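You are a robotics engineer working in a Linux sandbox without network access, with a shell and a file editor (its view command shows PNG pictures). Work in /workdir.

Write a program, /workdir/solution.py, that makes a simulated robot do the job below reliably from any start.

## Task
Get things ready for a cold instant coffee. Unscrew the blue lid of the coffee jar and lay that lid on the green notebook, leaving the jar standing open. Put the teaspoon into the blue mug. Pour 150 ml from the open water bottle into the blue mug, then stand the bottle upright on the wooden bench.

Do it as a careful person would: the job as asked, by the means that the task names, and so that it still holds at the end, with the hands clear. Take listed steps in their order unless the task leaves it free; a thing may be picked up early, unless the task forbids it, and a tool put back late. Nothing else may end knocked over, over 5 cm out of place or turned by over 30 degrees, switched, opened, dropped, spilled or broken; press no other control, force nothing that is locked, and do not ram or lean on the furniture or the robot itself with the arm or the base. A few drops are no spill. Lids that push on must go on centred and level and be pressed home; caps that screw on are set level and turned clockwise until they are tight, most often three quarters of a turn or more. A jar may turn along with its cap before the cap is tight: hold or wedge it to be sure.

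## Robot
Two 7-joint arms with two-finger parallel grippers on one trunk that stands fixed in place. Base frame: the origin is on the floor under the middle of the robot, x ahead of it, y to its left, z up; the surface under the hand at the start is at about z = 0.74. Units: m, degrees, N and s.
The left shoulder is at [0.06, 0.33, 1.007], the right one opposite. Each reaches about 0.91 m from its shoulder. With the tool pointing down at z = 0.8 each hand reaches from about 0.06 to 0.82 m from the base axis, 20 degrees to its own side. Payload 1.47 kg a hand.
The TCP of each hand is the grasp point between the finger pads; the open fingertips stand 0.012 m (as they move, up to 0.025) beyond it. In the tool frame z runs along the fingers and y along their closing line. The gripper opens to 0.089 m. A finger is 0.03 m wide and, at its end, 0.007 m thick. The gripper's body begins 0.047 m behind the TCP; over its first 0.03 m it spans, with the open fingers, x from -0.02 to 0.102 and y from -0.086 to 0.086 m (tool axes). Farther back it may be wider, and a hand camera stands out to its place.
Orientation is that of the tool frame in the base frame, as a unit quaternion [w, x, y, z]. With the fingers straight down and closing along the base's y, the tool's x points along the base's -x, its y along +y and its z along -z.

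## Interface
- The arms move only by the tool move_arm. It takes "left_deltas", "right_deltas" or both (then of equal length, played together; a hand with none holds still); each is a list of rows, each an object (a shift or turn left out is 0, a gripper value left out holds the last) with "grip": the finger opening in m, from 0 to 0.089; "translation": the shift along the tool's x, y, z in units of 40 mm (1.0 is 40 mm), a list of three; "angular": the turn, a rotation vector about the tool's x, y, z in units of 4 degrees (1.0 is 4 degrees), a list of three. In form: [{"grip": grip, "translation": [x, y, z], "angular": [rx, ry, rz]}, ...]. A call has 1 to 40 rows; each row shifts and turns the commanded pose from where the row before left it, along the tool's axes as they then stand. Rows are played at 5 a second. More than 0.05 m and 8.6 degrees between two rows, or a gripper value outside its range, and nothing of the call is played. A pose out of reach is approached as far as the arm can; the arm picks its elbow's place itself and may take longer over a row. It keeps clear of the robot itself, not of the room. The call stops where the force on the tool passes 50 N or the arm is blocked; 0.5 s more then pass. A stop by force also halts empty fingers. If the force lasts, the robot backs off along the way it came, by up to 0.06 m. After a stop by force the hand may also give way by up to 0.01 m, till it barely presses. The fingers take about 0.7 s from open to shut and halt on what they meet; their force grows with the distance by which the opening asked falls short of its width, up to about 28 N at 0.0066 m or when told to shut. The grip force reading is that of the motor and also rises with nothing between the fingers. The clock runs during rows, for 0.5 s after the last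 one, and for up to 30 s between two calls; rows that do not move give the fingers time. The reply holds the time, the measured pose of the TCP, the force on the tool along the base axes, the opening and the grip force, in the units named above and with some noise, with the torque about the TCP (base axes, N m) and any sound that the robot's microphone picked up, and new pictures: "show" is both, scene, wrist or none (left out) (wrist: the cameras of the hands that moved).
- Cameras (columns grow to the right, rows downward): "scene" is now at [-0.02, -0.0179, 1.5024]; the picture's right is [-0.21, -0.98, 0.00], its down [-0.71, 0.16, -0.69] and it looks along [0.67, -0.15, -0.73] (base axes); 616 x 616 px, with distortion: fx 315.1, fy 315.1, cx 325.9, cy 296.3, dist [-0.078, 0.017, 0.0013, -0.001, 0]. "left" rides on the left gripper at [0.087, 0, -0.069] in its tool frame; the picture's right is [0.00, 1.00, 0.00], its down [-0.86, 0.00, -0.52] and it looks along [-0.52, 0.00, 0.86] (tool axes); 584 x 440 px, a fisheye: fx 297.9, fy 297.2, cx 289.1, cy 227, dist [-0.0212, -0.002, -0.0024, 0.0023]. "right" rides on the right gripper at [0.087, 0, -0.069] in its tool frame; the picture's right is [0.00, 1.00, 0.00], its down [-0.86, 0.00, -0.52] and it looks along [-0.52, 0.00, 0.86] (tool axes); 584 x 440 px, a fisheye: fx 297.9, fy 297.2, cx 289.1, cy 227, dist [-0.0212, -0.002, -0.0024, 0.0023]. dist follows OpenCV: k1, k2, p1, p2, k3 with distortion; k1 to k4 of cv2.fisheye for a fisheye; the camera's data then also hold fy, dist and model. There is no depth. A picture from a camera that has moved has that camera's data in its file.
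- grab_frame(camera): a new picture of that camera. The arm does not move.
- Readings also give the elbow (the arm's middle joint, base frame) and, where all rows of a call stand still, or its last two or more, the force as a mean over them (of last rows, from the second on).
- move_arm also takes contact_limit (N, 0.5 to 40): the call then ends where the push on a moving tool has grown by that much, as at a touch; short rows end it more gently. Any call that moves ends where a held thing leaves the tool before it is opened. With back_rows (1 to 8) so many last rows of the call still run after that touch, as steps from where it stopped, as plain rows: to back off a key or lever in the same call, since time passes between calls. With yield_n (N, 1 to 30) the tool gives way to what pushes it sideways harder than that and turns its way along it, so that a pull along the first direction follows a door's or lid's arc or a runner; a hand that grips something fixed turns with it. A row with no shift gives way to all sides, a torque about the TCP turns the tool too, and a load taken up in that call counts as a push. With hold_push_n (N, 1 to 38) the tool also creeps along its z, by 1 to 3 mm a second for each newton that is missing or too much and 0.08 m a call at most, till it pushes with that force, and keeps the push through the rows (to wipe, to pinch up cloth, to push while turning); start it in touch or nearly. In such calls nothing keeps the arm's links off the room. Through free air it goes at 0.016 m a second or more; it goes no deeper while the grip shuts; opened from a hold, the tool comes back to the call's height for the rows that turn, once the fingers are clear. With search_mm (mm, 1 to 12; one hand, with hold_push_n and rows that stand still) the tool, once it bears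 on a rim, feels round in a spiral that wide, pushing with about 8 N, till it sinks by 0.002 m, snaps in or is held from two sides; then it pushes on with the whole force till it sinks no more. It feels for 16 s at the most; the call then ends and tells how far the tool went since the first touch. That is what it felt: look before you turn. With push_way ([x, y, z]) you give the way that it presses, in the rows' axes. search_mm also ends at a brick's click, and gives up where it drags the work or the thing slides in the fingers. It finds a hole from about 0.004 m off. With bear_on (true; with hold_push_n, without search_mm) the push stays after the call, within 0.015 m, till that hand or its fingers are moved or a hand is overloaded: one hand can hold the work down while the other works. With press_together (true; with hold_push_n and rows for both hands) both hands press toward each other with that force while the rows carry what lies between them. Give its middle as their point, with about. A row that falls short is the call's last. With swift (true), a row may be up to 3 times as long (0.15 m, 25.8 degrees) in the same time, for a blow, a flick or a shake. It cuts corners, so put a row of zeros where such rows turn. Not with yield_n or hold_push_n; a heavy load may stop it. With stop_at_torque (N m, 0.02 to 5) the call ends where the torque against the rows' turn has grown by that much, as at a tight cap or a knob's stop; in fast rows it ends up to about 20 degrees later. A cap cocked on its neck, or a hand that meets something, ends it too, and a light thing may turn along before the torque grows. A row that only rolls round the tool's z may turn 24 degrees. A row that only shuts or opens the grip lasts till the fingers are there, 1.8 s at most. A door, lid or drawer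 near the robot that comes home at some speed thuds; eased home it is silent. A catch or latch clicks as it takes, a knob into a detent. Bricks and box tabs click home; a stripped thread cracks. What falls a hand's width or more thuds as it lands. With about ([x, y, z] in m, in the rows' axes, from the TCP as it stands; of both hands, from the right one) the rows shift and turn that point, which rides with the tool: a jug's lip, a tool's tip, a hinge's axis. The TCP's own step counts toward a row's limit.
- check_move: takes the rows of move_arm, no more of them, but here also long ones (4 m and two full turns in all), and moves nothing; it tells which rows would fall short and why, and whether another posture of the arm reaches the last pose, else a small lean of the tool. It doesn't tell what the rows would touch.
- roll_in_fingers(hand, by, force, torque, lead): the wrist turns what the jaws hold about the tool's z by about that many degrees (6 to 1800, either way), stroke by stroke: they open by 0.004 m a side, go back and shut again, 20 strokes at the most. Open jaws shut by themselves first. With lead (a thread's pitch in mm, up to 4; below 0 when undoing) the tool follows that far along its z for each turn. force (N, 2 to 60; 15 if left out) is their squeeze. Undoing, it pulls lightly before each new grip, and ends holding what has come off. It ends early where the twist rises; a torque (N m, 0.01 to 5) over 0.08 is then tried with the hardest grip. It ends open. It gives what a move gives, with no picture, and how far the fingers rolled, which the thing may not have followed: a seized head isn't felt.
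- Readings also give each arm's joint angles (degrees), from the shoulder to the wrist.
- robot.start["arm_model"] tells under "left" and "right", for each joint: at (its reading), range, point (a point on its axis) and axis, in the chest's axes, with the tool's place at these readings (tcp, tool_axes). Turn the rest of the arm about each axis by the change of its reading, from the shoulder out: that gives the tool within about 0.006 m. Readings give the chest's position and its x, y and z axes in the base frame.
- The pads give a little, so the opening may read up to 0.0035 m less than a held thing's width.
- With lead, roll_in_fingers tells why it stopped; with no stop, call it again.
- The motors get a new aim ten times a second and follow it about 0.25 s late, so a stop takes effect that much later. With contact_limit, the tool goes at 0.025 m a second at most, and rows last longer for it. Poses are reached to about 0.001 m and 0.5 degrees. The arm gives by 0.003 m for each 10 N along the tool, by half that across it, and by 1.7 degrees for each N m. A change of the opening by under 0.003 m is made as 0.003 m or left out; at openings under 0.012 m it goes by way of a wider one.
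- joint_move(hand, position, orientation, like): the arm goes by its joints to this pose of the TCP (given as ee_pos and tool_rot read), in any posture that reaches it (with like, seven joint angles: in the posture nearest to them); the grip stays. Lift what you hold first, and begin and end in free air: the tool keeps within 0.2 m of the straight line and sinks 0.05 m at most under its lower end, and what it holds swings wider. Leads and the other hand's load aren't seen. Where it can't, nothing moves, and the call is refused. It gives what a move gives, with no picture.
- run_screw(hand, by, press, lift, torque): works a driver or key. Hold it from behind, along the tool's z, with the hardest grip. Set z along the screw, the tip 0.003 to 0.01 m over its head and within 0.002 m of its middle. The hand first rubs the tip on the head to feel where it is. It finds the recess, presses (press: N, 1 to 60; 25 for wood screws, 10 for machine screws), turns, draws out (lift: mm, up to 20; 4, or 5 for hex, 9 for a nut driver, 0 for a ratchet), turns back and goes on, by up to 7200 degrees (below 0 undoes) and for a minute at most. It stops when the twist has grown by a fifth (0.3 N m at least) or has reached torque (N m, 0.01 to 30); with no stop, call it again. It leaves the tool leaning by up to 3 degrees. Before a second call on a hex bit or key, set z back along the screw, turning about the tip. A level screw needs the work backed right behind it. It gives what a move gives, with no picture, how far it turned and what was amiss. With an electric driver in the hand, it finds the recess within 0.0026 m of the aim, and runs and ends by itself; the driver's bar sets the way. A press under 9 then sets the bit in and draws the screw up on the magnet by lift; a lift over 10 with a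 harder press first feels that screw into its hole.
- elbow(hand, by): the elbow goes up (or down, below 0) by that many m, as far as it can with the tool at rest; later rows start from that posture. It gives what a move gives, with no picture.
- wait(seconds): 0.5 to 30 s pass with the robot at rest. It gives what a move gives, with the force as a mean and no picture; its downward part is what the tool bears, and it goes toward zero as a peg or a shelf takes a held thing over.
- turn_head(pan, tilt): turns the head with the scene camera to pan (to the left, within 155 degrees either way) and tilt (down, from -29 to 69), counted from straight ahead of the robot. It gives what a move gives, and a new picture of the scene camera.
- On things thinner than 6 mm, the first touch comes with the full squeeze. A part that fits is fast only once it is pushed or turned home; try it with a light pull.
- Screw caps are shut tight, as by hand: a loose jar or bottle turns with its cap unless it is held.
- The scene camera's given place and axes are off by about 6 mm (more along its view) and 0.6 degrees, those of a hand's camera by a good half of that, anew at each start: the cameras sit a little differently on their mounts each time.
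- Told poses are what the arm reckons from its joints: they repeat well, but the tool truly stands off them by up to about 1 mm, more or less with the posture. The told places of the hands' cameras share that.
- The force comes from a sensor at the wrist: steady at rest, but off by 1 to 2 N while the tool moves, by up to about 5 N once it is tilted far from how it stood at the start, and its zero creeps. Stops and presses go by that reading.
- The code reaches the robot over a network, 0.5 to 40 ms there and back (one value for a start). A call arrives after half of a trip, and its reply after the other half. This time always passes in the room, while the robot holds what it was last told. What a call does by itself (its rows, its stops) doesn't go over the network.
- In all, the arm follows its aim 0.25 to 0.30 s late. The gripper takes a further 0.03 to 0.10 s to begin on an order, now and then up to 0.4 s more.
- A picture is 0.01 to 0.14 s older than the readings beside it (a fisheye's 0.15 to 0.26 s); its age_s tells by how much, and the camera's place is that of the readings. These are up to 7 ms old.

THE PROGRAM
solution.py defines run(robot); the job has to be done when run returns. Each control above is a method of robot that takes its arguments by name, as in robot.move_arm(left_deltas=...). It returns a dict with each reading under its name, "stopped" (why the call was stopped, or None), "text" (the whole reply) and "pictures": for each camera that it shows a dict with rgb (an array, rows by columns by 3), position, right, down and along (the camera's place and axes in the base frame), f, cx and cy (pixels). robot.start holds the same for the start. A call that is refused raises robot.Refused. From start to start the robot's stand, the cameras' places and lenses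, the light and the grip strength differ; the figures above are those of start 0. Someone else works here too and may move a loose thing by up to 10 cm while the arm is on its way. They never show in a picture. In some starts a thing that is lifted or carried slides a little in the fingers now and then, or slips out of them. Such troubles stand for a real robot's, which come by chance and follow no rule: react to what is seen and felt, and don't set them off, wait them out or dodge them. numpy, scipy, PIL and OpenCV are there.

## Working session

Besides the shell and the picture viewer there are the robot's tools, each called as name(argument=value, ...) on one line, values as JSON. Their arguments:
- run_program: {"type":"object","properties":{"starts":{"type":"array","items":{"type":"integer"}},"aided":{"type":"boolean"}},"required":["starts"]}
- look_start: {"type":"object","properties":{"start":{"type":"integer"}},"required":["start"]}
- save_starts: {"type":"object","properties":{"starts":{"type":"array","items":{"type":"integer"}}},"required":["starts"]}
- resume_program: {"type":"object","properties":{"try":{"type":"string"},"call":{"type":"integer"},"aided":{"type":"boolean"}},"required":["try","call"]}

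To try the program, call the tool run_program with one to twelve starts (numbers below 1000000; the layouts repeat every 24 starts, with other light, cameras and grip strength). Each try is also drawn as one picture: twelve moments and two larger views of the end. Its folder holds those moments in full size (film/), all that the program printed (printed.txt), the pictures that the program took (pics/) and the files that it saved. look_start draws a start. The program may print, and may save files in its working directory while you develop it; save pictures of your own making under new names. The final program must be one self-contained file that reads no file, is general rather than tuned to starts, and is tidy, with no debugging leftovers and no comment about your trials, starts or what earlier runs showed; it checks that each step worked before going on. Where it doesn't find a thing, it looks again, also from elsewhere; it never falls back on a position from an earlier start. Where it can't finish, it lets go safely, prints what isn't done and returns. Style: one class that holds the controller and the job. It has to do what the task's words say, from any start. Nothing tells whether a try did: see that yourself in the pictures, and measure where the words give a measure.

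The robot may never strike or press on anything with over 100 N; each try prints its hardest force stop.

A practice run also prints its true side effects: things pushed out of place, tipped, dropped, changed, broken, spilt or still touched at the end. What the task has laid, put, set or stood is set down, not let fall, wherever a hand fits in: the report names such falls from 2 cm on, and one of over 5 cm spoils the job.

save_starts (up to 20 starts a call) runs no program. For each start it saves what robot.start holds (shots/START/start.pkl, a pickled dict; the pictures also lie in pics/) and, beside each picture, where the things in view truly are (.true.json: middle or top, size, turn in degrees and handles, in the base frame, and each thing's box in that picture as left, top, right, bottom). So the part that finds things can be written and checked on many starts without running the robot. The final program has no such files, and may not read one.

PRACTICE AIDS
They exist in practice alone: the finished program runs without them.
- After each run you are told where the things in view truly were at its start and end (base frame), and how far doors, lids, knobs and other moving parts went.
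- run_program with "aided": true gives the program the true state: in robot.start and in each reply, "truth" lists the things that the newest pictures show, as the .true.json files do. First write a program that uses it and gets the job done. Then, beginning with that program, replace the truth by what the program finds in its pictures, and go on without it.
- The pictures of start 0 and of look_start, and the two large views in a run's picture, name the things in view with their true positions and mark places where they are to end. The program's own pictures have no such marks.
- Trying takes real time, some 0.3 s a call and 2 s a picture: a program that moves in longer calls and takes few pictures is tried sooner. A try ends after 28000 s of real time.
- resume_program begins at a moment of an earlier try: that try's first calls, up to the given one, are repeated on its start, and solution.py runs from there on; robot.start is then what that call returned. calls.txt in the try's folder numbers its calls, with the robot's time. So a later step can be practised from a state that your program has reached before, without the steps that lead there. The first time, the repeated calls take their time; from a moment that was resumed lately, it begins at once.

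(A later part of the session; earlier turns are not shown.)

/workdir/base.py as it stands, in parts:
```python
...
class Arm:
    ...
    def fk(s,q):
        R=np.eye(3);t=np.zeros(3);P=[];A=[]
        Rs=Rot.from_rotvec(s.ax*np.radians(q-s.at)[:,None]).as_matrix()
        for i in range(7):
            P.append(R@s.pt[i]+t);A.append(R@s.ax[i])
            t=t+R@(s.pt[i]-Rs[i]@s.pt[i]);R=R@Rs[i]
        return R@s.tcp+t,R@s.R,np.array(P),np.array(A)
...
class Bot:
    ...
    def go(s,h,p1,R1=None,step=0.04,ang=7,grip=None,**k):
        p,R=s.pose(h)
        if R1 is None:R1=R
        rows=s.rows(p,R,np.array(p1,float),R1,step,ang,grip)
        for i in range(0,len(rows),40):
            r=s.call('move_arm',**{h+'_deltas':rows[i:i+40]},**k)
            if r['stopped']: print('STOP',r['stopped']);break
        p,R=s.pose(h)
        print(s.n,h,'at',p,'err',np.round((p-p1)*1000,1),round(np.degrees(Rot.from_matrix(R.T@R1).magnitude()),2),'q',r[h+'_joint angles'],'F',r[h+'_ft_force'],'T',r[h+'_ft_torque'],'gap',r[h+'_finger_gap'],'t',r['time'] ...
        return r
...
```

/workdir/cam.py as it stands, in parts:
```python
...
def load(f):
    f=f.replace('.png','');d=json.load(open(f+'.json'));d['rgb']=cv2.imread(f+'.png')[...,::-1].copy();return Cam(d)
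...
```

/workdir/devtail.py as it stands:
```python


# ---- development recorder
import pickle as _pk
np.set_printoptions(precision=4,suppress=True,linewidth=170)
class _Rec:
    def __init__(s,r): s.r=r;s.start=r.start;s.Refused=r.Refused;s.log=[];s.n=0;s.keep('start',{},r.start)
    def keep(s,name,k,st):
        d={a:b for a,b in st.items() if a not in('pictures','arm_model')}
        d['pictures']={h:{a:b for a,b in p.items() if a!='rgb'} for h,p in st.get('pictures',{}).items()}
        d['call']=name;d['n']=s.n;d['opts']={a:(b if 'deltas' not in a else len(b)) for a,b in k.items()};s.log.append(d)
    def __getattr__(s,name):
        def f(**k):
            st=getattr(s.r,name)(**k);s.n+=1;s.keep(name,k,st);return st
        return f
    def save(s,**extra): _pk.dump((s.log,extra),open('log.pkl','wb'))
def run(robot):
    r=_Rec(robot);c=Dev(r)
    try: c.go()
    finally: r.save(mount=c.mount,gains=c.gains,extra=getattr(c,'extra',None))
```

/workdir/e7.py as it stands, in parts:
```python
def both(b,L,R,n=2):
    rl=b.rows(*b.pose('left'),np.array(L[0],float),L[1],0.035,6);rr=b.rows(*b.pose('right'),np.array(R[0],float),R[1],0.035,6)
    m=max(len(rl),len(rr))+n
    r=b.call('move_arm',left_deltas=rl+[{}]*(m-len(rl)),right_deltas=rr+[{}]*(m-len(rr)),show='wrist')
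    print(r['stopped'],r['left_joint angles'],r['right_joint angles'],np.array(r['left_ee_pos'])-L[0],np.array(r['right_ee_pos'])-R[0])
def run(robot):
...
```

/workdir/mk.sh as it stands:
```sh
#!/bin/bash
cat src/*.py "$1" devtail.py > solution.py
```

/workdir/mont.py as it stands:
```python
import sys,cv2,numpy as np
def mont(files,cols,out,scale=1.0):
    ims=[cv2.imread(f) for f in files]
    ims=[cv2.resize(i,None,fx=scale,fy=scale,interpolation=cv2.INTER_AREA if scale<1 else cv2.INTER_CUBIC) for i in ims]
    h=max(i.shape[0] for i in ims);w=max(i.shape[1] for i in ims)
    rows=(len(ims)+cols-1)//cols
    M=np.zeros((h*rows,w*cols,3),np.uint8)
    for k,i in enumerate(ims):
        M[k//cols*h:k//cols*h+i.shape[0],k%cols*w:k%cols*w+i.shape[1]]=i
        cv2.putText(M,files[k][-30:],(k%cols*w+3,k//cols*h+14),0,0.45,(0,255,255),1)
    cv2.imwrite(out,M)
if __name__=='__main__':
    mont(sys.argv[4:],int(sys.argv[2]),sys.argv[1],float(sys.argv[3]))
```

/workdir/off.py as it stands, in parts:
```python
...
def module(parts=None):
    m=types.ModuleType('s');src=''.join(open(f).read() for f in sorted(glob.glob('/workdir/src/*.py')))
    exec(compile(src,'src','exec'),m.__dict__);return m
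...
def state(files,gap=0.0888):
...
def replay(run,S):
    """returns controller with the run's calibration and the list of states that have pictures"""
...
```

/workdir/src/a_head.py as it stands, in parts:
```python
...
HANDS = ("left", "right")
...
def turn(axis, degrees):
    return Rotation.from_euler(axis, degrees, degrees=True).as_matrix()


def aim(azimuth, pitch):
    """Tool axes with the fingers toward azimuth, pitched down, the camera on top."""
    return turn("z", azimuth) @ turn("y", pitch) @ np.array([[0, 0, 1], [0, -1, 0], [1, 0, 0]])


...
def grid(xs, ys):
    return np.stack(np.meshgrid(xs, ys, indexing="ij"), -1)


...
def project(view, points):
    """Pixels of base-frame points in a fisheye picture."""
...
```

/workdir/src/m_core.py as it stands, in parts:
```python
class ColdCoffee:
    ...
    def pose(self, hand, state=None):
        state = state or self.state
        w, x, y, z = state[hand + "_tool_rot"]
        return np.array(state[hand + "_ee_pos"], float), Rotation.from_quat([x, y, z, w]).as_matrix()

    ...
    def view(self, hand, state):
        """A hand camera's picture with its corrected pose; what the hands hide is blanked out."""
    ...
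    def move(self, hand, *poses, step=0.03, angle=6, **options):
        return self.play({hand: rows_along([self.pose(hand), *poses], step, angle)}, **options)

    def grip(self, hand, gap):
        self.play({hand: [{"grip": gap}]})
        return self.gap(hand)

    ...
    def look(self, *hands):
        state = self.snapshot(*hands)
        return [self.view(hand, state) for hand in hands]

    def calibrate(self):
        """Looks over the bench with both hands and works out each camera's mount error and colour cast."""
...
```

```bash
cd /workdir && python3 - <<'E'
from off import *
log,ex=pickle.load(open('runs/011_start0/log.pkl','rb'))
for st in log[7:]:
    h='right' if 'right_deltas' in st['opts'] else 'left'
    print(st['n'],h,st[h+'_ee_pos'],st[h+'_ft_force'],st[h+'_joint angles'],st[h+'_elbow'],st['text'][:90].replace('\n',' '))
E
python3 mont.py v/m1.png 4 0.75 $(ls runs/011_start0/pics/*t.png | tail -14)
```

```text
7 right [0.5397, -0.2, 0.8992] [-1.6, -0.4, 1.8] [107.8, -64.3, -111.4, 119.5, 31.3, 54.5, -123.5] [0.1902, -0.574, 1.1168] time: 15.1 left_ee_pos: [0.4299, 0.2306, 1.0108] left_tool_rot: [0.327, 0.628, -0.626, 0.3
8 right [0.5395, -0.2, 0.8997] [-1.4, -0.4, 2.0] [107.7, -64.1, -111.3, 119.7, 31.4, 54.3, -123.6] [0.1891, -0.5741, 1.1179] time: 16.0 left_ee_pos: [0.43, 0.2306, 1.0107] left_tool_rot: [0.327, 0.628, -0.626, 0.326
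9 right [0.5399, -0.1702, 0.8498] [-1.3, -0.1, 1.9] [113.6, -73.5, -116.3, 116.7, 30.9, 52.3, -129.6] [0.218, -0.5749, 1.0681] time: 17.0 left_ee_pos: [0.43, 0.2304, 1.0107] left_tool_rot: [0.327, 0.628, -0.626, 0.326
10 right [0.5399, -0.1701, 0.8498] [-1.3, -0.2, 1.9] [113.6, -73.4, -116.3, 116.8, 31.0, 52.2, -129.5] [0.218, -0.575, 1.069] time: 17.9 left_ee_pos: [0.4301, 0.2303, 1.0106] left_tool_rot: [0.327, 0.628, -0.626, 0.3
11 right [0.5404, -0.1679, 0.8067] [-1.5, 0.0, 14.6] [115.8, -77.9, -119.7, 114.2, 28.1, 50.8, -132.2] [0.2279, -0.5731, 1.0431] time: 18.9 left_ee_pos: [0.4298, 0.2305, 1.0108] left_tool_rot: [0.327, 0.628, -0.626, 0.3
12 right [0.5405, -0.1677, 0.806] [-1.9, 0.6, 15.3] [116.0, -77.6, -119.8, 114.2, 28.1, 50.7, -131.9] [0.229, -0.5719, 1.0439] time: 19.9 left_ee_pos: [0.4299, 0.2305, 1.0107] left_tool_rot: [0.327, 0.628, -0.626, 0.3
13 right [0.5011, -0.2958, 0.8048] [-5.2, 8.4, 34.6] [133.4, -84.6, -126.6, 66.0, 4.9, 113.3, -125.5] [0.293, -0.515, 1.0038] time: 21.8 left_ee_pos: [0.4295, 0.2309, 1.0109] left_tool_rot: [0.326, 0.628, -0.626, 0.3
14 right [0.5008, -0.2958, 0.8045] [-5.5, 8.5, 35.3] [133.4, -84.5, -126.6, 66.1, 4.8, 113.2, -125.6] [0.293, -0.515, 1.0038] time: 22.8 left_ee_pos: [0.4295, 0.231, 1.0108] left_tool_rot: [0.326, 0.629, -0.626, 0.32
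15 right [0.4482, -0.3132, 0.8043] [12.3, 2.8, 38.3] [123.9, -78.7, -127.6, 82.3, 2.9, 108.8, -128.9] [0.258, -0.5502, 1.0331] time: 23.9 left_ee_pos: [0.4298, 0.2308, 1.0107] left_tool_rot: [0.327, 0.628, -0.626, 0.3
16 right [0.4481, -0.3131, 0.8042] [11.8, 2.5, 38.5] [123.9, -78.6, -127.6, 82.4, 2.8, 108.8, -129.0] [0.258, -0.5502, 1.0331] time: 24.9 left_ee_pos: [0.4298, 0.2308, 1.0107] left_tool_rot: [0.327, 0.628, -0.626, 0.3
17 right [0.4183, -0.3073, 0.8873] [-1.1, -0.6, 1.7] [113.8, -63.9, -122.4, 99.8, 9.8, 104.6, -124.5] [0.2121, -0.5641, 1.11] time: 26.2 left_ee_pos: [0.4301, 0.2304, 1.0107] left_tool_rot: [0.327, 0.628, -0.626, 0.3
18 right [0.4187, -0.3078, 0.887] [-0.6, -0.8, 1.7] [113.8, -64.0, -122.5, 99.6, 9.8, 104.7, -124.5] [0.2121, -0.5641, 1.11] time: 27.2 left_ee_pos: [0.4301, 0.2304, 1.0107] left_tool_rot: [0.327, 0.628, -0.626, 0.3
19 right [0.3801, -0.2417, 0.8997] [-1.0, -1.5, 1.0] [101.0, -36.4, -103.1, 126.6, 8.3, 80.1, -126.9] [0.145, -0.4999, 1.2359] time: 28.9 left_ee_pos: [0.4301, 0.2301, 1.0107] left_tool_rot: [0.327, 0.628, -0.626, 0.3
20 right [0.3806, -0.2405, 0.9004] [-0.3, -0.8, 0.8] [101.2, -36.4, -103.0, 126.4, 8.3, 80.2, -126.9] [0.146, -0.5, 1.236] time: 29.9 left_ee_pos: [0.43, 0.2304, 1.0107] left_tool_rot: [0.327, 0.628, -0.626, 0.326
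21 right [0.3692, -0.2203, 0.8996] [-0.3, -0.7, 0.5] [80.4, -25.3, -75.0, 138.2, 6.1, 67.2, -122.6] [0.091, -0.4502, 1.278] time: 31.2 left_ee_pos: [0.4301, 0.2304, 1.0108] left_tool_rot: [0.327, 0.628, -0.626, 0.3
22 right [0.3695, -0.2199, 0.9001] [-0.3, -0.3, 0.5] [80.5, -25.3, -75.1, 138.1, 6.1, 67.2, -122.6] [0.091, -0.4502, 1.278] time: 32.2 left_ee_pos: [0.4301, 0.2304, 1.0107] left_tool_rot: [0.327, 0.628, -0.626, 0.3
23 right [0.4306, -0.2306, 1.0098] [-0.5, -0.2, 1.1] [61.3, -38.0, -64.8, 138.7, 24.4, 60.1, -100.9] [0.023, -0.4951, 1.252] time: 34.4 left_ee_pos: [0.4301, 0.2303, 1.0107] left_tool_rot: [0.327, 0.628, -0.626, 0.3
24 right [0.4307, -0.2307, 1.0097] [-0.6, -0.2, 1.0] [61.3, -38.0, -64.9, 138.7, 24.4, 60.1, -101.0] [0.0238, -0.496, 1.252] time: 35.3 left_ee_pos: [0.4301, 0.2304, 1.0107] left_tool_rot: [0.327, 0.628, -0.626, 0.3
25 left [0.3404, 0.0996, 0.8194] [-1.9, 2.9, -1.0] [58.8, 53.0, -55.6, 149.9, 107.3, 130.8, -173.8] [0.2281, 0.1371, 1.16] time: 37.8 left_ee_pos: [0.3404, 0.0996, 0.8194] left_tool_rot: [-0.497, -0.501, 0.503, -0
26 left [0.3402, 0.0996, 0.8195] [-1.8, 3.2, -1.1] [58.4, 53.0, -55.3, 149.9, 107.3, 131.0, -173.9] [0.229, 0.1381, 1.1589] time: 38.7 left_ee_pos: [0.3402, 0.0996, 0.8195] left_tool_rot: [0.499, 0.501, -0.499, 0.5
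27 left [0.3406, 0.2403, 0.8607] [-1.6, 0.6, -0.5] [88.1, 60.6, -107.8, 155.5, 78.9, 112.3, -156.9] [0.1179, 0.084, 1.165] time: 40.9 left_ee_pos: [0.3406, 0.2403, 0.8607] left_tool_rot: [-0.272, -0.651, 0.655, -0
28 left [0.3406, 0.2399, 0.8606] [-1.4, 1.0, -0.6] [88.6, 61.0, -108.0, 155.6, 79.0, 112.1, -156.6] [0.116, 0.083, 1.1629] time: 41.9 left_ee_pos: [0.3406, 0.2399, 0.8606] left_tool_rot: [-0.27, -0.652, 0.656, -0.
29 left [0.3296, 0.2105, 0.8103] [-1.7, 0.8, -0.7] [98.3, 65.8, -100.0, 161.0, 90.9, 106.1, -152.2] [0.0729, 0.0619, 1.1353] time: 42.8 left_ee_pos: [0.3296, 0.2105, 0.8103] left_tool_rot: [0.243, 0.665, -0.664, 0.2
30 left [0.3295, 0.2104, 0.8102] [-1.4, 0.9, -0.7] [98.5, 65.9, -100.1, 161.0, 91.0, 106.1, -152.2] [0.0719, 0.0619, 1.1351] time: 43.8 left_ee_pos: [0.3295, 0.2104, 0.8102] left_tool_rot: [0.242, 0.665, -0.664, 0.2
31 left [0.4209, 0.2101, 0.8204] [-0.3, 2.1, -1.7] [47.1, 52.9, -63.0, 110.8, 63.8, 116.3, -175.2] [0.2631, 0.18, 1.1648] time: 45.9 left_ee_pos: [0.4209, 0.2101, 0.8204] left_tool_rot: [-0.452, -0.365, 0.785, -0
32 left [0.4206, 0.2101, 0.8203] [-0.5, 1.9, -1.6] [47.3, 52.9, -63.2, 111.0, 63.9, 116.2, -175.2] [0.2631, 0.1791, 1.1651] time: 46.9 left_ee_pos: [0.4206, 0.2101, 0.8203] left_tool_rot: [-0.451, -0.366, 0.785, -0
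33 left [0.2987, 0.2102, 0.8027] [-2.2, 1.4, -0.6] [79.5, 35.1, -90.6, 174.2, 99.5, 98.4, -168.5] [0.142, 0.1739, 1.2471] time: 49.6 left_ee_pos: [0.2987, 0.2102, 0.8027] left_tool_rot: [0.304, 0.694, -0.482, 0.4
34 left [0.2987, 0.2102, 0.8027] [-2.2, 1.5, -0.5] [79.4, 35.1, -90.6, 174.1, 99.4, 98.5, -168.5] [0.142, 0.1739, 1.2471] time: 50.6 left_ee_pos: [0.2987, 0.2102, 0.8027] left_tool_rot: [0.305, 0.693, -0.483, 0.4
```

View /workdir/v/m1.png

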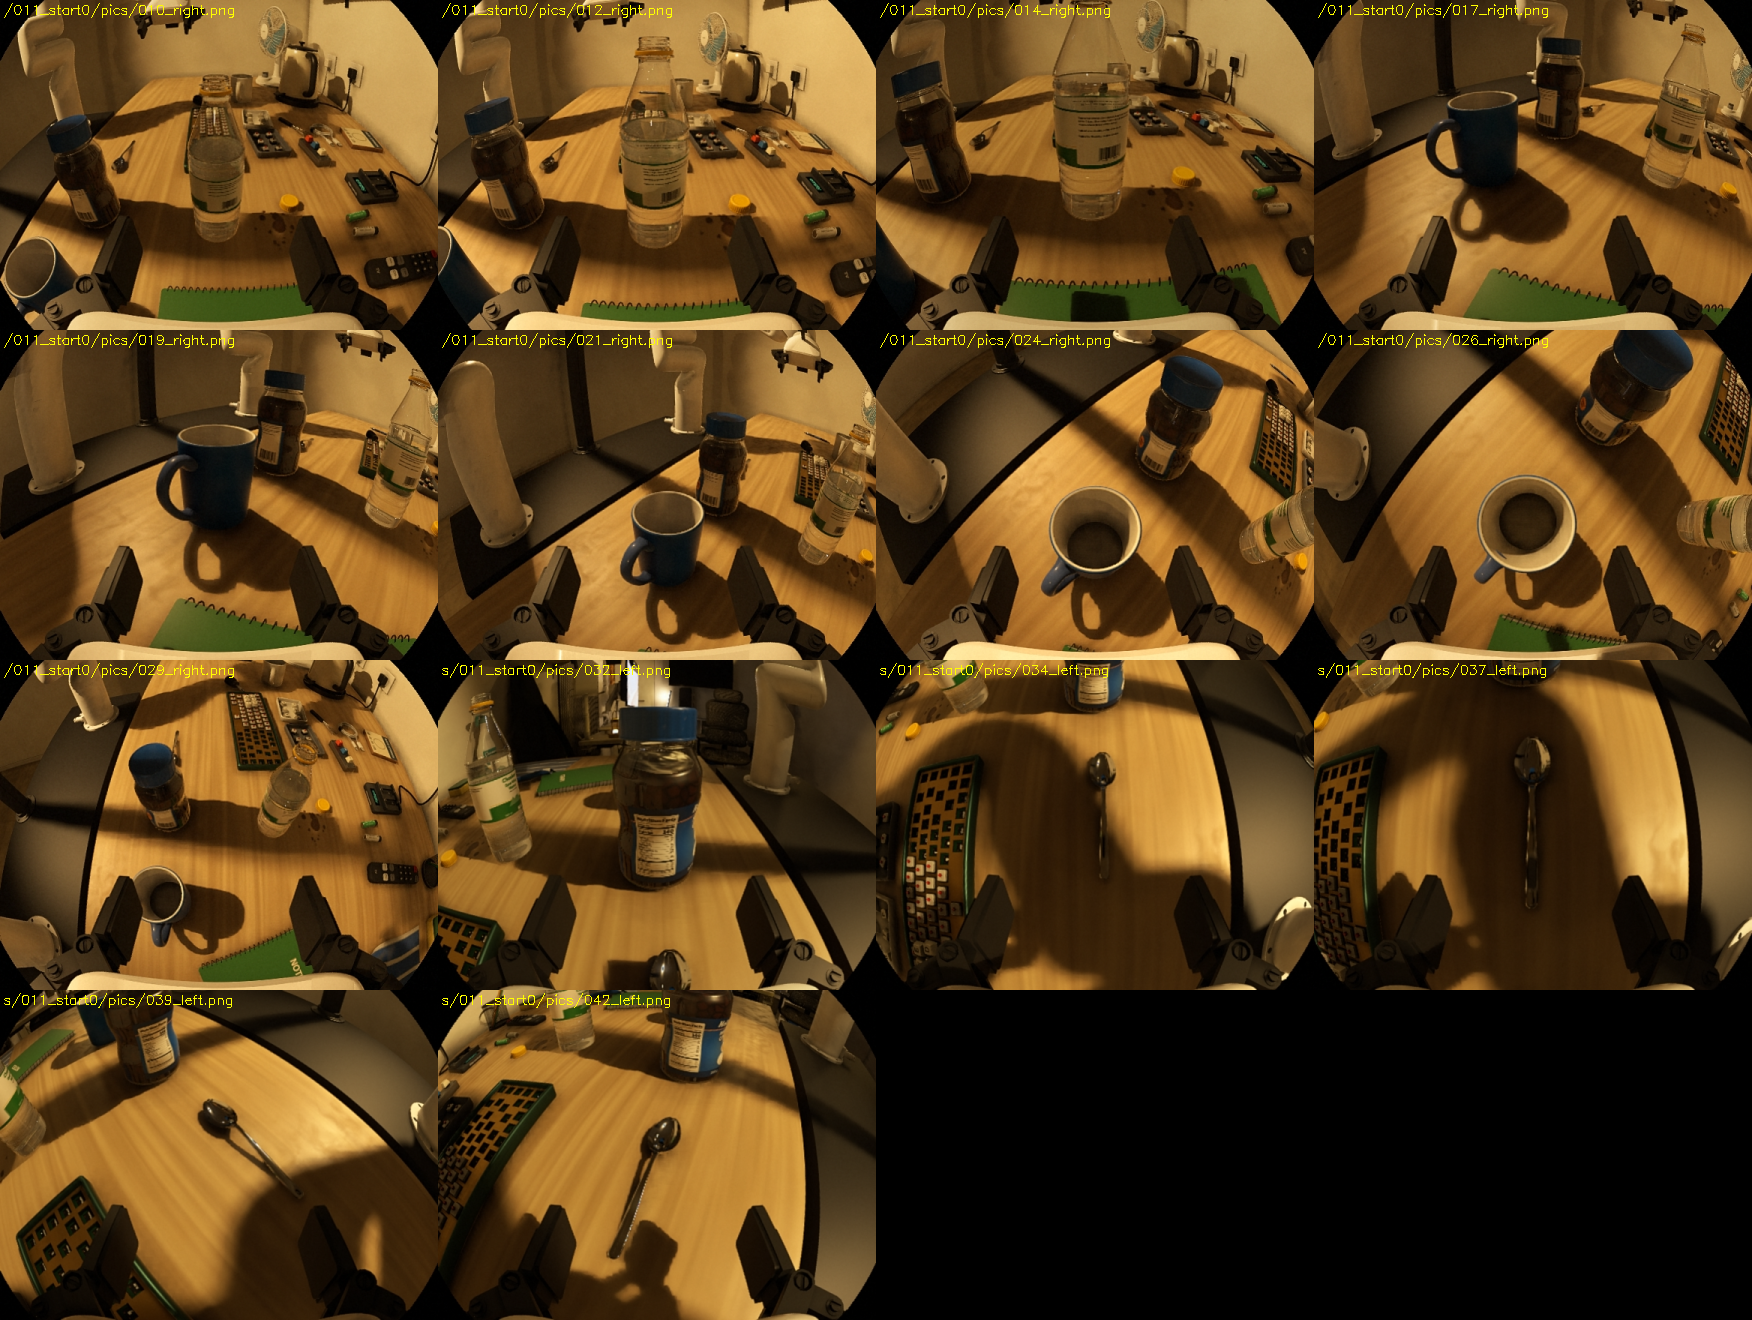

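```bash
cd /workdir && cat > x2.py <<'E'

class Dev(ColdCoffee):
    def go(s):
        s.calibrate()
        for h in HANDS:
            s.state=s.robot.elbow(hand=h,by=0.3);print(s.state[h+'_joint angles'],s.state[h+'_elbow'],s.state['text'][-200:])
        print(s.move('right',(np.array([0.66,-0.15,1.08]),aim(0,0))),s.pose('right'))
        print(s.move('left',(np.array([0.52,0.04,1.07]),aim(-90,-10))),s.pose('left'))
        s.look('left')
        s.grip('right',0.03);s.look('left')
        print(s.move('right',(np.array([0.66,-0.15,1.08]),aim(0,0)@turn('z',90))),s.pose('right'))
        s.look('left')
        s.grip('right',0.065);s.look('left')
        s.grip('right',0.089);s.look('left')
        print(s.robot.check_move(left_deltas=[{'translation':[0,0,20],'angular':[0,0,0]}]))
E
./mk.sh x2.py
```

```text
(no output)
```

run_program(starts=[0])

```text
start 0: the program ran to its end; ended at 35 s after 20 calls; force stops 0; side effects: none; picture: runs/012_start0/film.png
truly, at the start (base frame, m): coffee jar middle [0.34, -0.03, 0.821], turned -90.0 degrees; teaspoon middle [0.33, 0.15, 0.747], turned -90.0 degrees; mug middle [0.35, -0.218, 0.787], turned -90.0 degrees; water bottle middle [0.54, -0.05, 0.846], turned -90.0 degrees; work bench top [0.735, 0.17, 0.74], turned -90.0 degrees; lid middle [0.34, -0.03, 0.893], turned -90.0 degrees; half-built keyboard middle [0.525, 0.24, 0.75], turned -87.0 degrees; letter keycap middle [0.521, 0.311, 0.768], turned -90.0 degrees; letter keycap middle [0.52, 0.33, 0.768], turned -90.0 degrees; letter keycap middle [0.54, 0.317, 0.768], turned -90.0 degrees; letter keycap middle [0.519, 0.349, 0.768], turned -90.0 degrees; letter keycap middle [0.539, 0.336, 0.768], turned -90.0 degrees; letter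 keycap middle [0.538, 0.355, 0.768], turned -90.0 degrees; red key switch middle [0.642, 0.185, 0.749], turned -96.0 degrees; red key switch middle [0.648, 0.153, 0.749], turned -85.0 degrees; notebook middle [0.58, -0.23, 0.747], turned -90.0 degrees
truly, at the end (base frame, m): coffee jar middle [0.34, -0.03, 0.821], turned -90.0 degrees; teaspoon middle [0.33, 0.15, 0.747], turned -90.0 degrees; mug middle [0.35, -0.218, 0.787], turned -90.0 degrees; water bottle middle [0.54, -0.05, 0.846], turned -90.0 degrees; work bench top [0.735, 0.17, 0.74], turned -90.0 degrees; lid middle [0.34, -0.03, 0.893], turned -90.0 degrees; home key socket middle [0.57, 0.1, 0.747], slid to -0.0 (shut 0.0, open 0.0); backslash key socket middle [0.55, 0.122, 0.747], slid to -0.0 (shut 0.0, open 0.0); back key socket middle [0.569, 0.128, 0.747], slid to -0.0 (shut 0.0, open 0.0); close bracket key socket middle [0.549, 0.146, 0.747], slid to -0.0 (shut 0.0, open 0.0); volume down button middle [0.788, -0.158, 0.757], slid to -0.0 (shut 0.0, open 0.002); channel down button middle [0.785, -0.18, 0.757], slid to -0.0 (shut 0.0, open 0.002); open bracket key socket middle [0.548, 0.165, 0.747], slid to -0.0 (shut 0.0, open 0.0); notebook middle [0.58, -0.23, 0.747], turned -90.0 degrees; volume up button middle [0.81, -0.161, 0.757], slid to -0.0 (shut 0.0, open 0.002); lid middle [0.66, -0.01, 0.746], turned -90.0 degrees
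truly, parts that move: alt key socket slides from 0 (shut) to 0 (open) mm: -0 at the start, -0 to -0 on the way, -0 at the end; fn key socket slides from 0 (shut) to 0 (open) mm: -0 at the start, -0 to -0 on the way, -0 at the end; ctrl key socket slides from 0 (shut) to 0 (open) mm: -0 at the start, -0 to -0 on the way, -0 at the end; comma key socket slides from 0 (shut) to 0 (open) mm: -0 at the start, -0 to -0 on the way, -0 at the end; dot key socket slides from 0 (shut) to 0 (open) mm: -0 at the start, -0 to -0 on the way, -0 at the end; slash key socket slides from 0 (shut) to 0 (open) mm: -0 at the start, -0 to -0 on the way, -0 at the end; left key socket slides from 0 (shut) to 0 (open) mm: -0 at the start, -0 to -0 on the way, -0 at the end; letter l key socket slides from 0 (shut) to 0 (open) mm: -0 at the start, -0 to -0 on the way, -0 at the end
[14.5, -14.9, -26.2, 136.1, 48.8, 76.8, -120.7] [0.037, 0.3601, 1.3019] 138.8, 24.8, 60.3, -100.8]
right_elbow: [0.023, -0.4939, 1.2531]
chest position: [-0.0001, 0.0001, 1.0071]
chest axes: [[1.0, 0.0, 0.0], [0.0, 1.0, 0.0], [0.0, 0.0, 1.0]]
head pan, tilt: [-12.3, 46.7]
[28.8, -17.6, -38.9, 136.5, 45.4, 73.6, -117.6] [0.033, -0.3828, 1.299] and out of reach, approached as far as the arm can: row 1
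chest position: [-0.0001, 0.0001, 1.0071]
chest axes: [[1.0, 0.0001, 0.0], [-0.0001, 1.0, 0.0], [0.0, 0.0, 1.0]]
head pan, tilt: [-12.3, 46.7]
None (array([ 0.6608, -0.1496,  1.0801]), array([[-0.    ,  0.0057,  1.    ],
       [ 0.    , -1.    ,  0.0057],
       [ 1.    ,  0.    , -0.    ]]))
None (array([0.5203, 0.0403, 1.0716]), array([[-0.0027, -1.    , -0.0033],
       [ 0.1803,  0.0027, -0.9836],
       [ 0.9836, -0.0033,  0.1803]]))
None (array([ 0.6604, -0.1496,  1.0796]), array([[-0.004, -0.002,  1.   ],
       [-1.   ,  0.002, -0.004],
       [-0.002, -1.   , -0.002]]))
{'stopped': None, 'text': 'left hand would fall short: row 1 (row 1: the arm would meet the other arm; short by 0.69 m and 0.0 degrees; no clear posture reaches the last pose from here)', 'left hand would fall short': 'row 1 (row 1: the arm would meet the other arm; short by 0.69 m and 0.0 degrees; no clear posture reaches the last pose from here)', 'pictures': {}}
```

```bash
cd /workdir && cat > t3.py <<'E'
from off import *
S=module();c,sts=replay('runs/012_start0',S)
ims=[]
for k,st in enumerate(sts[-5:]):
    v=c.view('left',st);p,R=c.pose('right',st);ax=0 if k<2 else 1
    zs=np.arange(-0.34,0.04,0.0005);us=np.arange(0.11,-0.11,-0.0005)
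    G=S.grid(us,zs);L=np.zeros(G.shape[:2]+(3,));L[...,ax]=G[...,0]*(1 if ax==0 else -1);L[...,2]=G[...,1]
    im=cv2.remap(st['pictures']['left']['rgb'],S.project(v,L@R.T+p),None,cv2.INTER_CUBIC)
    im=(255*(im/255.)**0.55).astype(np.uint8)[...,::-1].copy()
    for z in np.arange(-0.34,0.04,0.02):
        x=int(round((z+0.34)/0.0005));cv2.putText(im,'%d'%round(z*100),(x-8,12),0,0.35,(0,255,255))
        for u in np.arange(-0.1,0.11,0.02):
            y=int(round((0.11-u)/0.0005));cv2.circle(im,(x,y),1,(0,0,255) if abs(u)>1e-6 else(255,255,0),-1);cv2.putText(im,'%d'%round(u*100),(2,y+3),0,0.35,(0,255,255))
    ims.append(im)
cv2.imwrite('v/a.png',np.vstack([np.hstack(ims[:2]),np.hstack(ims[2:4]),np.hstack([ims[4],ims[4]*0])]))
E
python3 t3.py
```

```text
(no output)
```

View /workdir/v/a.png

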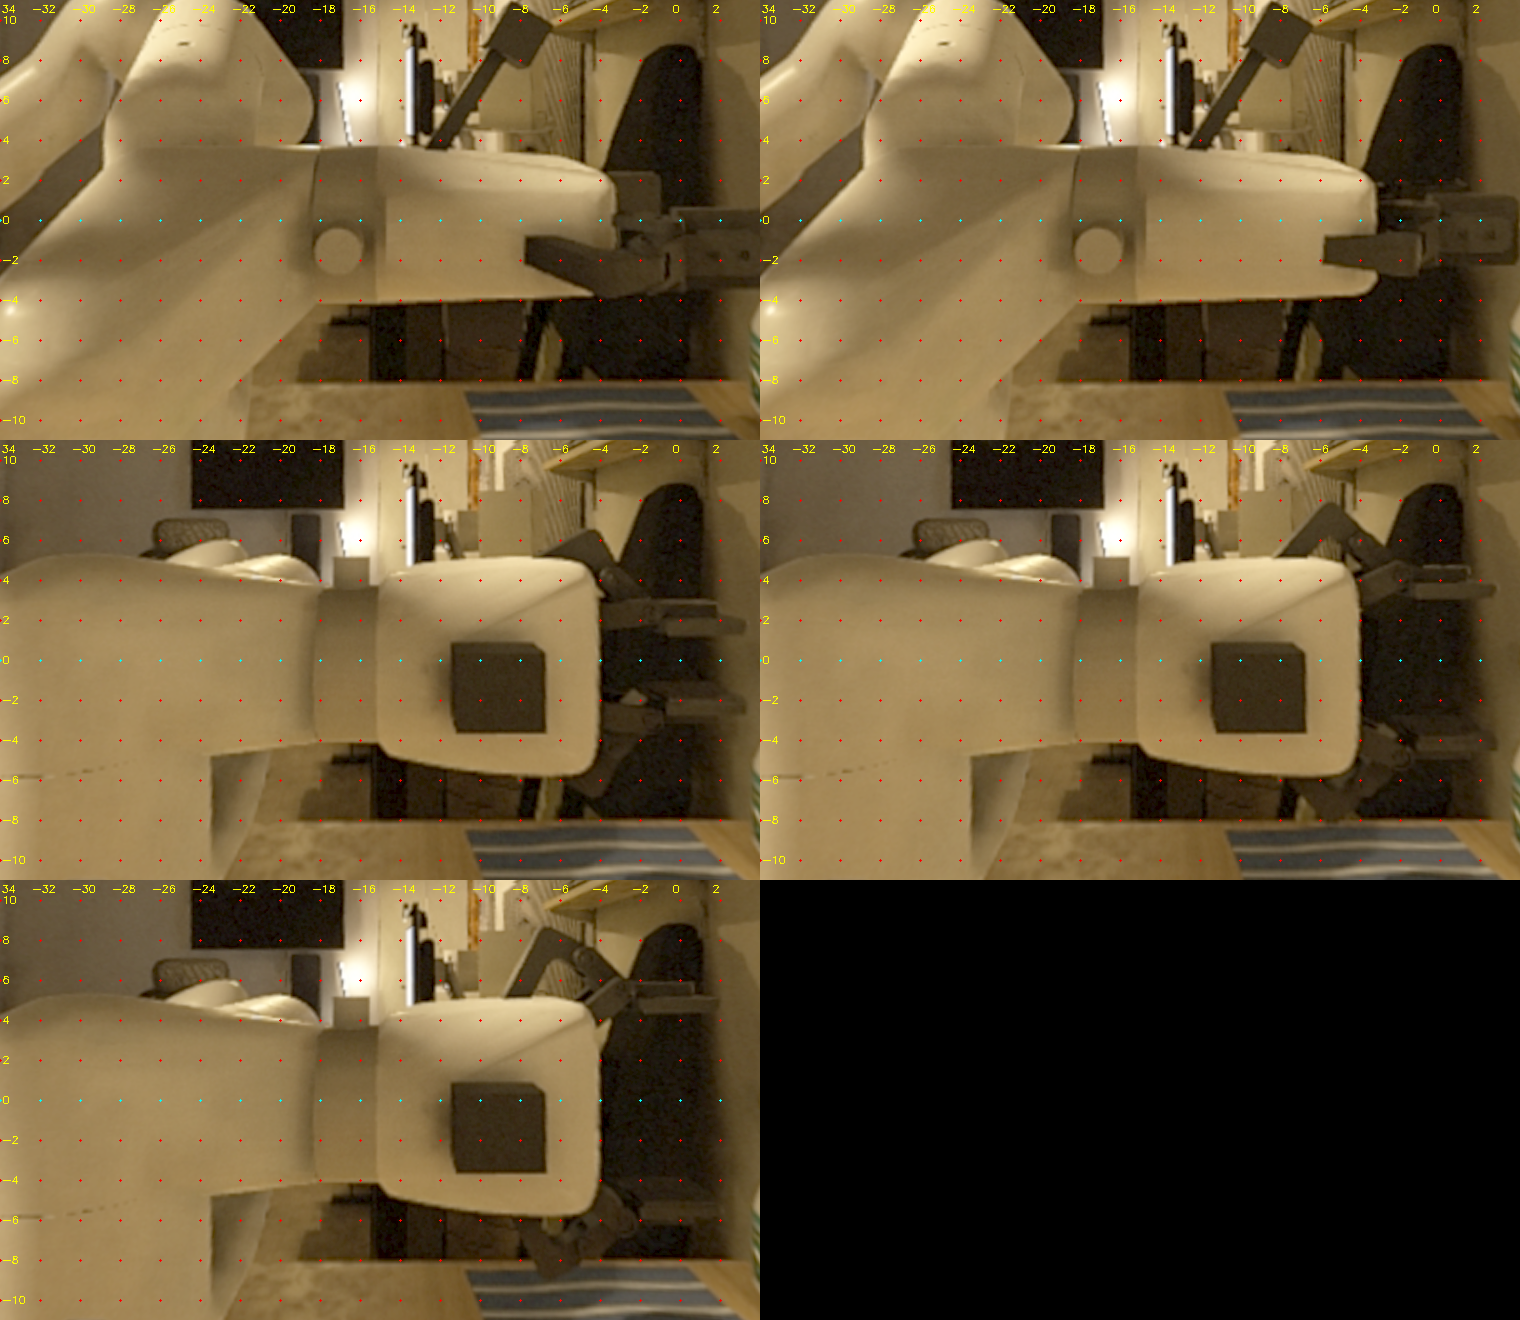

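```bash
cd /workdir && python3 - <<'E'
from off import *
from base import Arm
s0=pickle.load(open('shots/0/start.pkl','rb'))
print(s0['arm_model']['right'])
A={h:Arm(s0['arm_model'][h],np.array(s0['chest position']),s0['chest axes']) for h in('left','right')}
log,ex=pickle.load(open('runs/011_start0/log.pkl','rb'))
for n,h in((10,'right'),(12,'right'),(14,'right'),(16,'right'),(18,'right'),(26,'left')):
    st=log[n];x,R,P,Ax=A[h].fk(np.array(st[h+'_joint angles']));print(n,x,'J5',P[4],'J6',P[5],'ax6',Ax[5],'J7',P[6],st[h+'_ft_force'],st[h+'_ft_torque'])
E
ls runs/011_start0/film
```

```text
{'at': [63.23, -34.69, -24.93, 121.74, -13.88, 90.41, -137.71], 'range': [[-175.0, 175.0], [-116.0, 118.0], [-175.0, 175.0], [-3.0, 181.0], [-175.0, 175.0], [-95.0, 178.0], [-175.0, 175.0]], 'point': [[0.06, -0.33, 0.0], [0.06, -0.33, 0.0], [-0.0151, -0.4789, 0.2409], [0.0223, -0.4539, 0.268], [0.288, -0.2378, 0.3454], [0.288, -0.2378, 0.3454], [0.3443, -0.1868, 0.2484]], 'axis': [[0.0, 0.0, 1.0], [-0.8928, 0.4505, 0.0], [-0.2564, -0.5081, 0.8222], [-0.6535, 0.7179, 0.2399], [0.7405, 0.672, 0.0063], [-0.672, 0.7405, 0.0], [-0.0005, -0.0005, -1.0]], 'slides': [False, False, False, False, False, False, False], 'tcp': [0.3442, -0.1869, 0.0986], 'tool_axes': [[-1.0, 0.0011, 0.0005], [0.0011, 1.0, -0.0005], [-0.0005, -0.0005, -1.0]]}
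10 [ 0.54   -0.1702  0.8498] J5 [ 0.4824 -0.4169  0.8996] J6 [ 0.4824 -0.4169  0.8996] ax6 [0.639  0.0057 0.7692] J7 [ 0.5406 -0.32    0.8505] [-1.3, -0.2, 1.9] [-0.3, -0.05, -0.2]
12 [ 0.5405 -0.1678  0.8058] J5 [ 0.4834 -0.4131  0.8626] J6 [ 0.4834 -0.4131  0.8626] ax6 [0.6655 0.0175 0.7462] J7 [ 0.5403 -0.3176  0.8095] [-1.9, 0.6, 15.3] [-1.36, 0.12, -0.27]
14 [ 0.5013 -0.2957  0.8039] J5 [ 0.6116 -0.523   0.8569] J6 [ 0.6116 -0.523   0.8569] ax6 [0.4103 0.3911 0.8238] J7 [ 0.598  -0.4099  0.81  ] [-5.5, 8.5, 35.3] [-2.22, -1.4, -0.23]
16 [ 0.4478 -0.3135  0.804 ] J5 [ 0.5635 -0.5372  0.8609] J6 [ 0.5635 -0.5372  0.8609] ax6 [0.4405 0.4279 0.7892] J7 [ 0.5463 -0.4262  0.8102] [11.8, 2.5, 38.5] [-2.71, -2.46, 0.8]
18 [ 0.4186 -0.3084  0.8872] J5 [ 0.5225 -0.5364  0.9494] J6 [ 0.5225 -0.5364  0.9494] ax6 [0.423  0.4124 0.8069] J7 [ 0.512  -0.425   0.8978] [-0.6, -0.8, 1.7] [-0.19, -0.2, -0.15]
26 [0.3401 0.0998 0.8199] J5 [0.3311 0.3463 0.896 ] J6 [0.3311 0.3463 0.896 ] ax6 [-0.9942 -0.0031 -0.1079] J7 [0.3396 0.2495 0.8202] [-1.8, 3.2, -1.1] [-0.17, 0.01, 0.24]
00_0s.png
01_7s.png
02_15s.png
03_15s.png
04_22s.png
05_27s.png
06_32s.png
07_38s.png
08_43s.png
09_43s.png
10_50s.png
11_51s.png
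```

View /workdir/runs/011_start0/film.png

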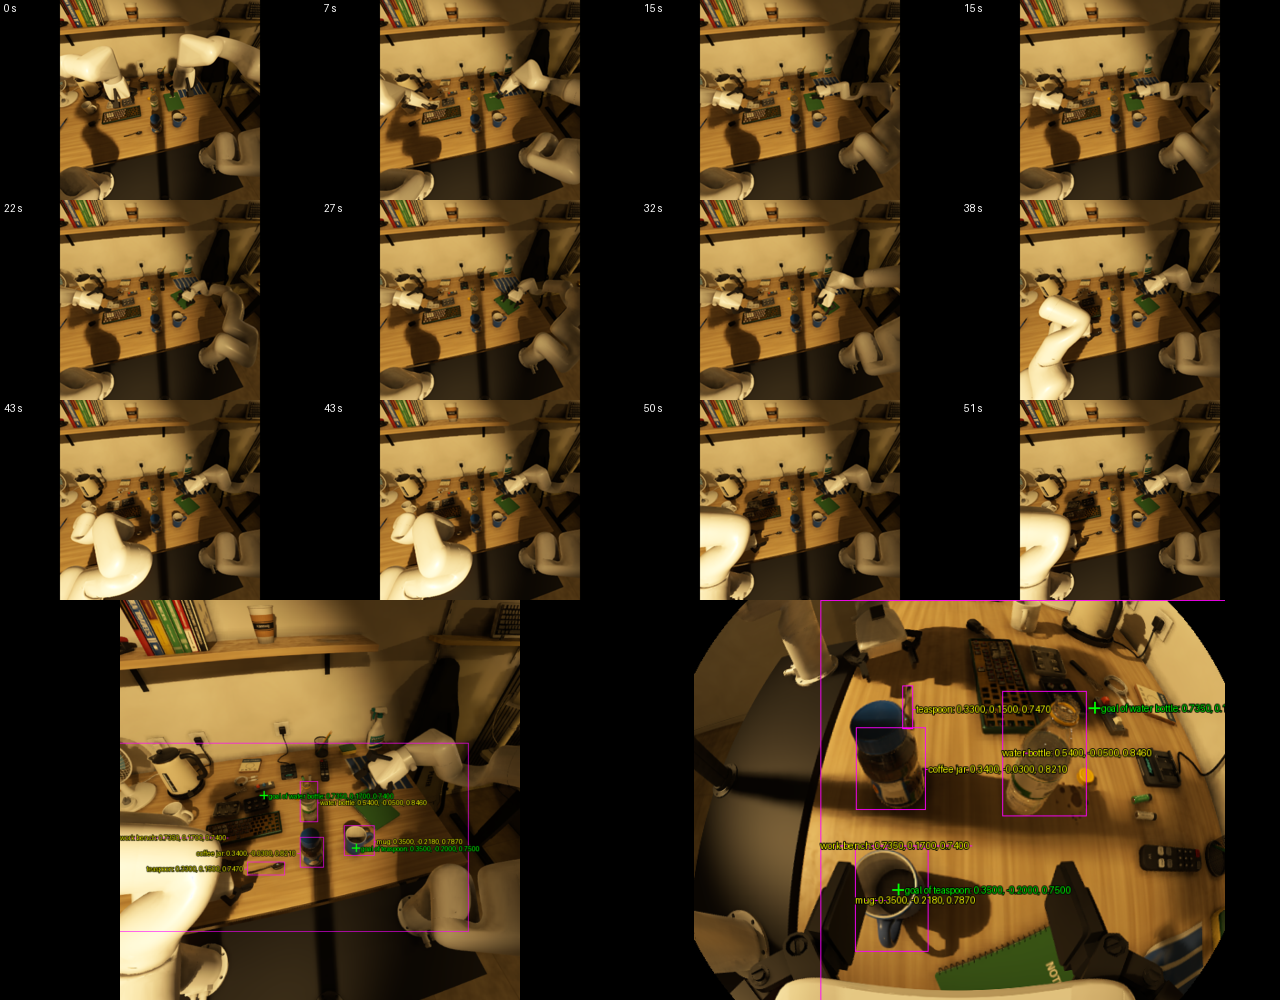

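```bash
cd /workdir && cat >> off.py <<'E'
def sideview(S,v,rgb,ax,z0=0.73,z1=0.965,w=0.05,res=0.00025,gam=0.55,prof=None):
    d=np.array([ax[0]-v.place[0],ax[1]-v.place[1],0]);d/=np.linalg.norm(d);r=np.array([d[1],-d[0],0])
    u=np.arange(-w,w,res);z=np.arange(z1,z0,-res)
    X=np.array([ax[0],ax[1],0])+u[None,:,None]*r+z[:,None,None]*np.array([0,0,1])
    im=(255*(cv2.remap(rgb,S.project(v,X),None,cv2.INTER_CUBIC)/255.)**gam).astype(np.uint8)[...,::-1].copy()
    for zz in np.arange(np.ceil(z0*100)/100,z1,0.01):
        y=int(round((z1-zz)/res));cv2.putText(im,'%.2f'%zz,(2,y+4),0,0.35,(0,255,255),1)
        for uu in np.arange(-0.04,0.041,0.01): cv2.circle(im,(int(round((uu+w)/res)),y),1,(0,0,255),-1)
    return im
def unroll(S,v,rgb,ax,rad,z0,z1,res=0.00025,span=80,gam=0.55,far=False):
    a0=np.arctan2(v.place[1]-ax[1],v.place[0]-ax[0])+(np.pi if far else 0)
    a=a0+np.radians(np.linspace(-span,span,300));z=np.arange(z1,z0,-res);r=rad(z) if callable(rad) else rad+0*z
    X=np.stack(np.broadcast_arrays(ax[0]+r[:,None]*np.cos(a),ax[1]+r[:,None]*np.sin(a),z[:,None]),-1)
    im=(255*(cv2.remap(rgb,S.project(v,X),None,cv2.INTER_CUBIC)/255.)**gam).astype(np.uint8)[...,::-1].copy()
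    for zz in np.arange(np.ceil(z0*100)/100,z1,0.01):
        y=int(round((z1-zz)/res));cv2.putText(im,'%.2f'%zz,(2,y+4),0,0.35,(0,255,255),1)
        for x in(75,150,225):cv2.circle(im,(x,y),1,(0,0,255),-1)
    return im
E
cat > t3.py <<'E'
from off import *
S=module();c,sts=replay('runs/011_start0',S)
def V(k):
    st=sts[4+k];h=list(st['pictures'])[0];return c.view(h,st),st['pictures'][h]['rgb']
B=(0.54,-0.05)
rad=lambda z:np.interp(z,[0.74,0.88,0.933,0.953],[.0315,.0315,.013,.013])
ims=[sideview(S,*V(1),B),sideview(S,*V(2),B),unroll(S,*V(1),B,rad,0.73,0.965),unroll(S,*V(2),B,rad,0.73,0.965),sideview(S,*V(9),(0.34,-0.03))]
cv2.imwrite('v/a.png',np.hstack(ims))
E
python3 t3.py
```

```text
(no output)
```

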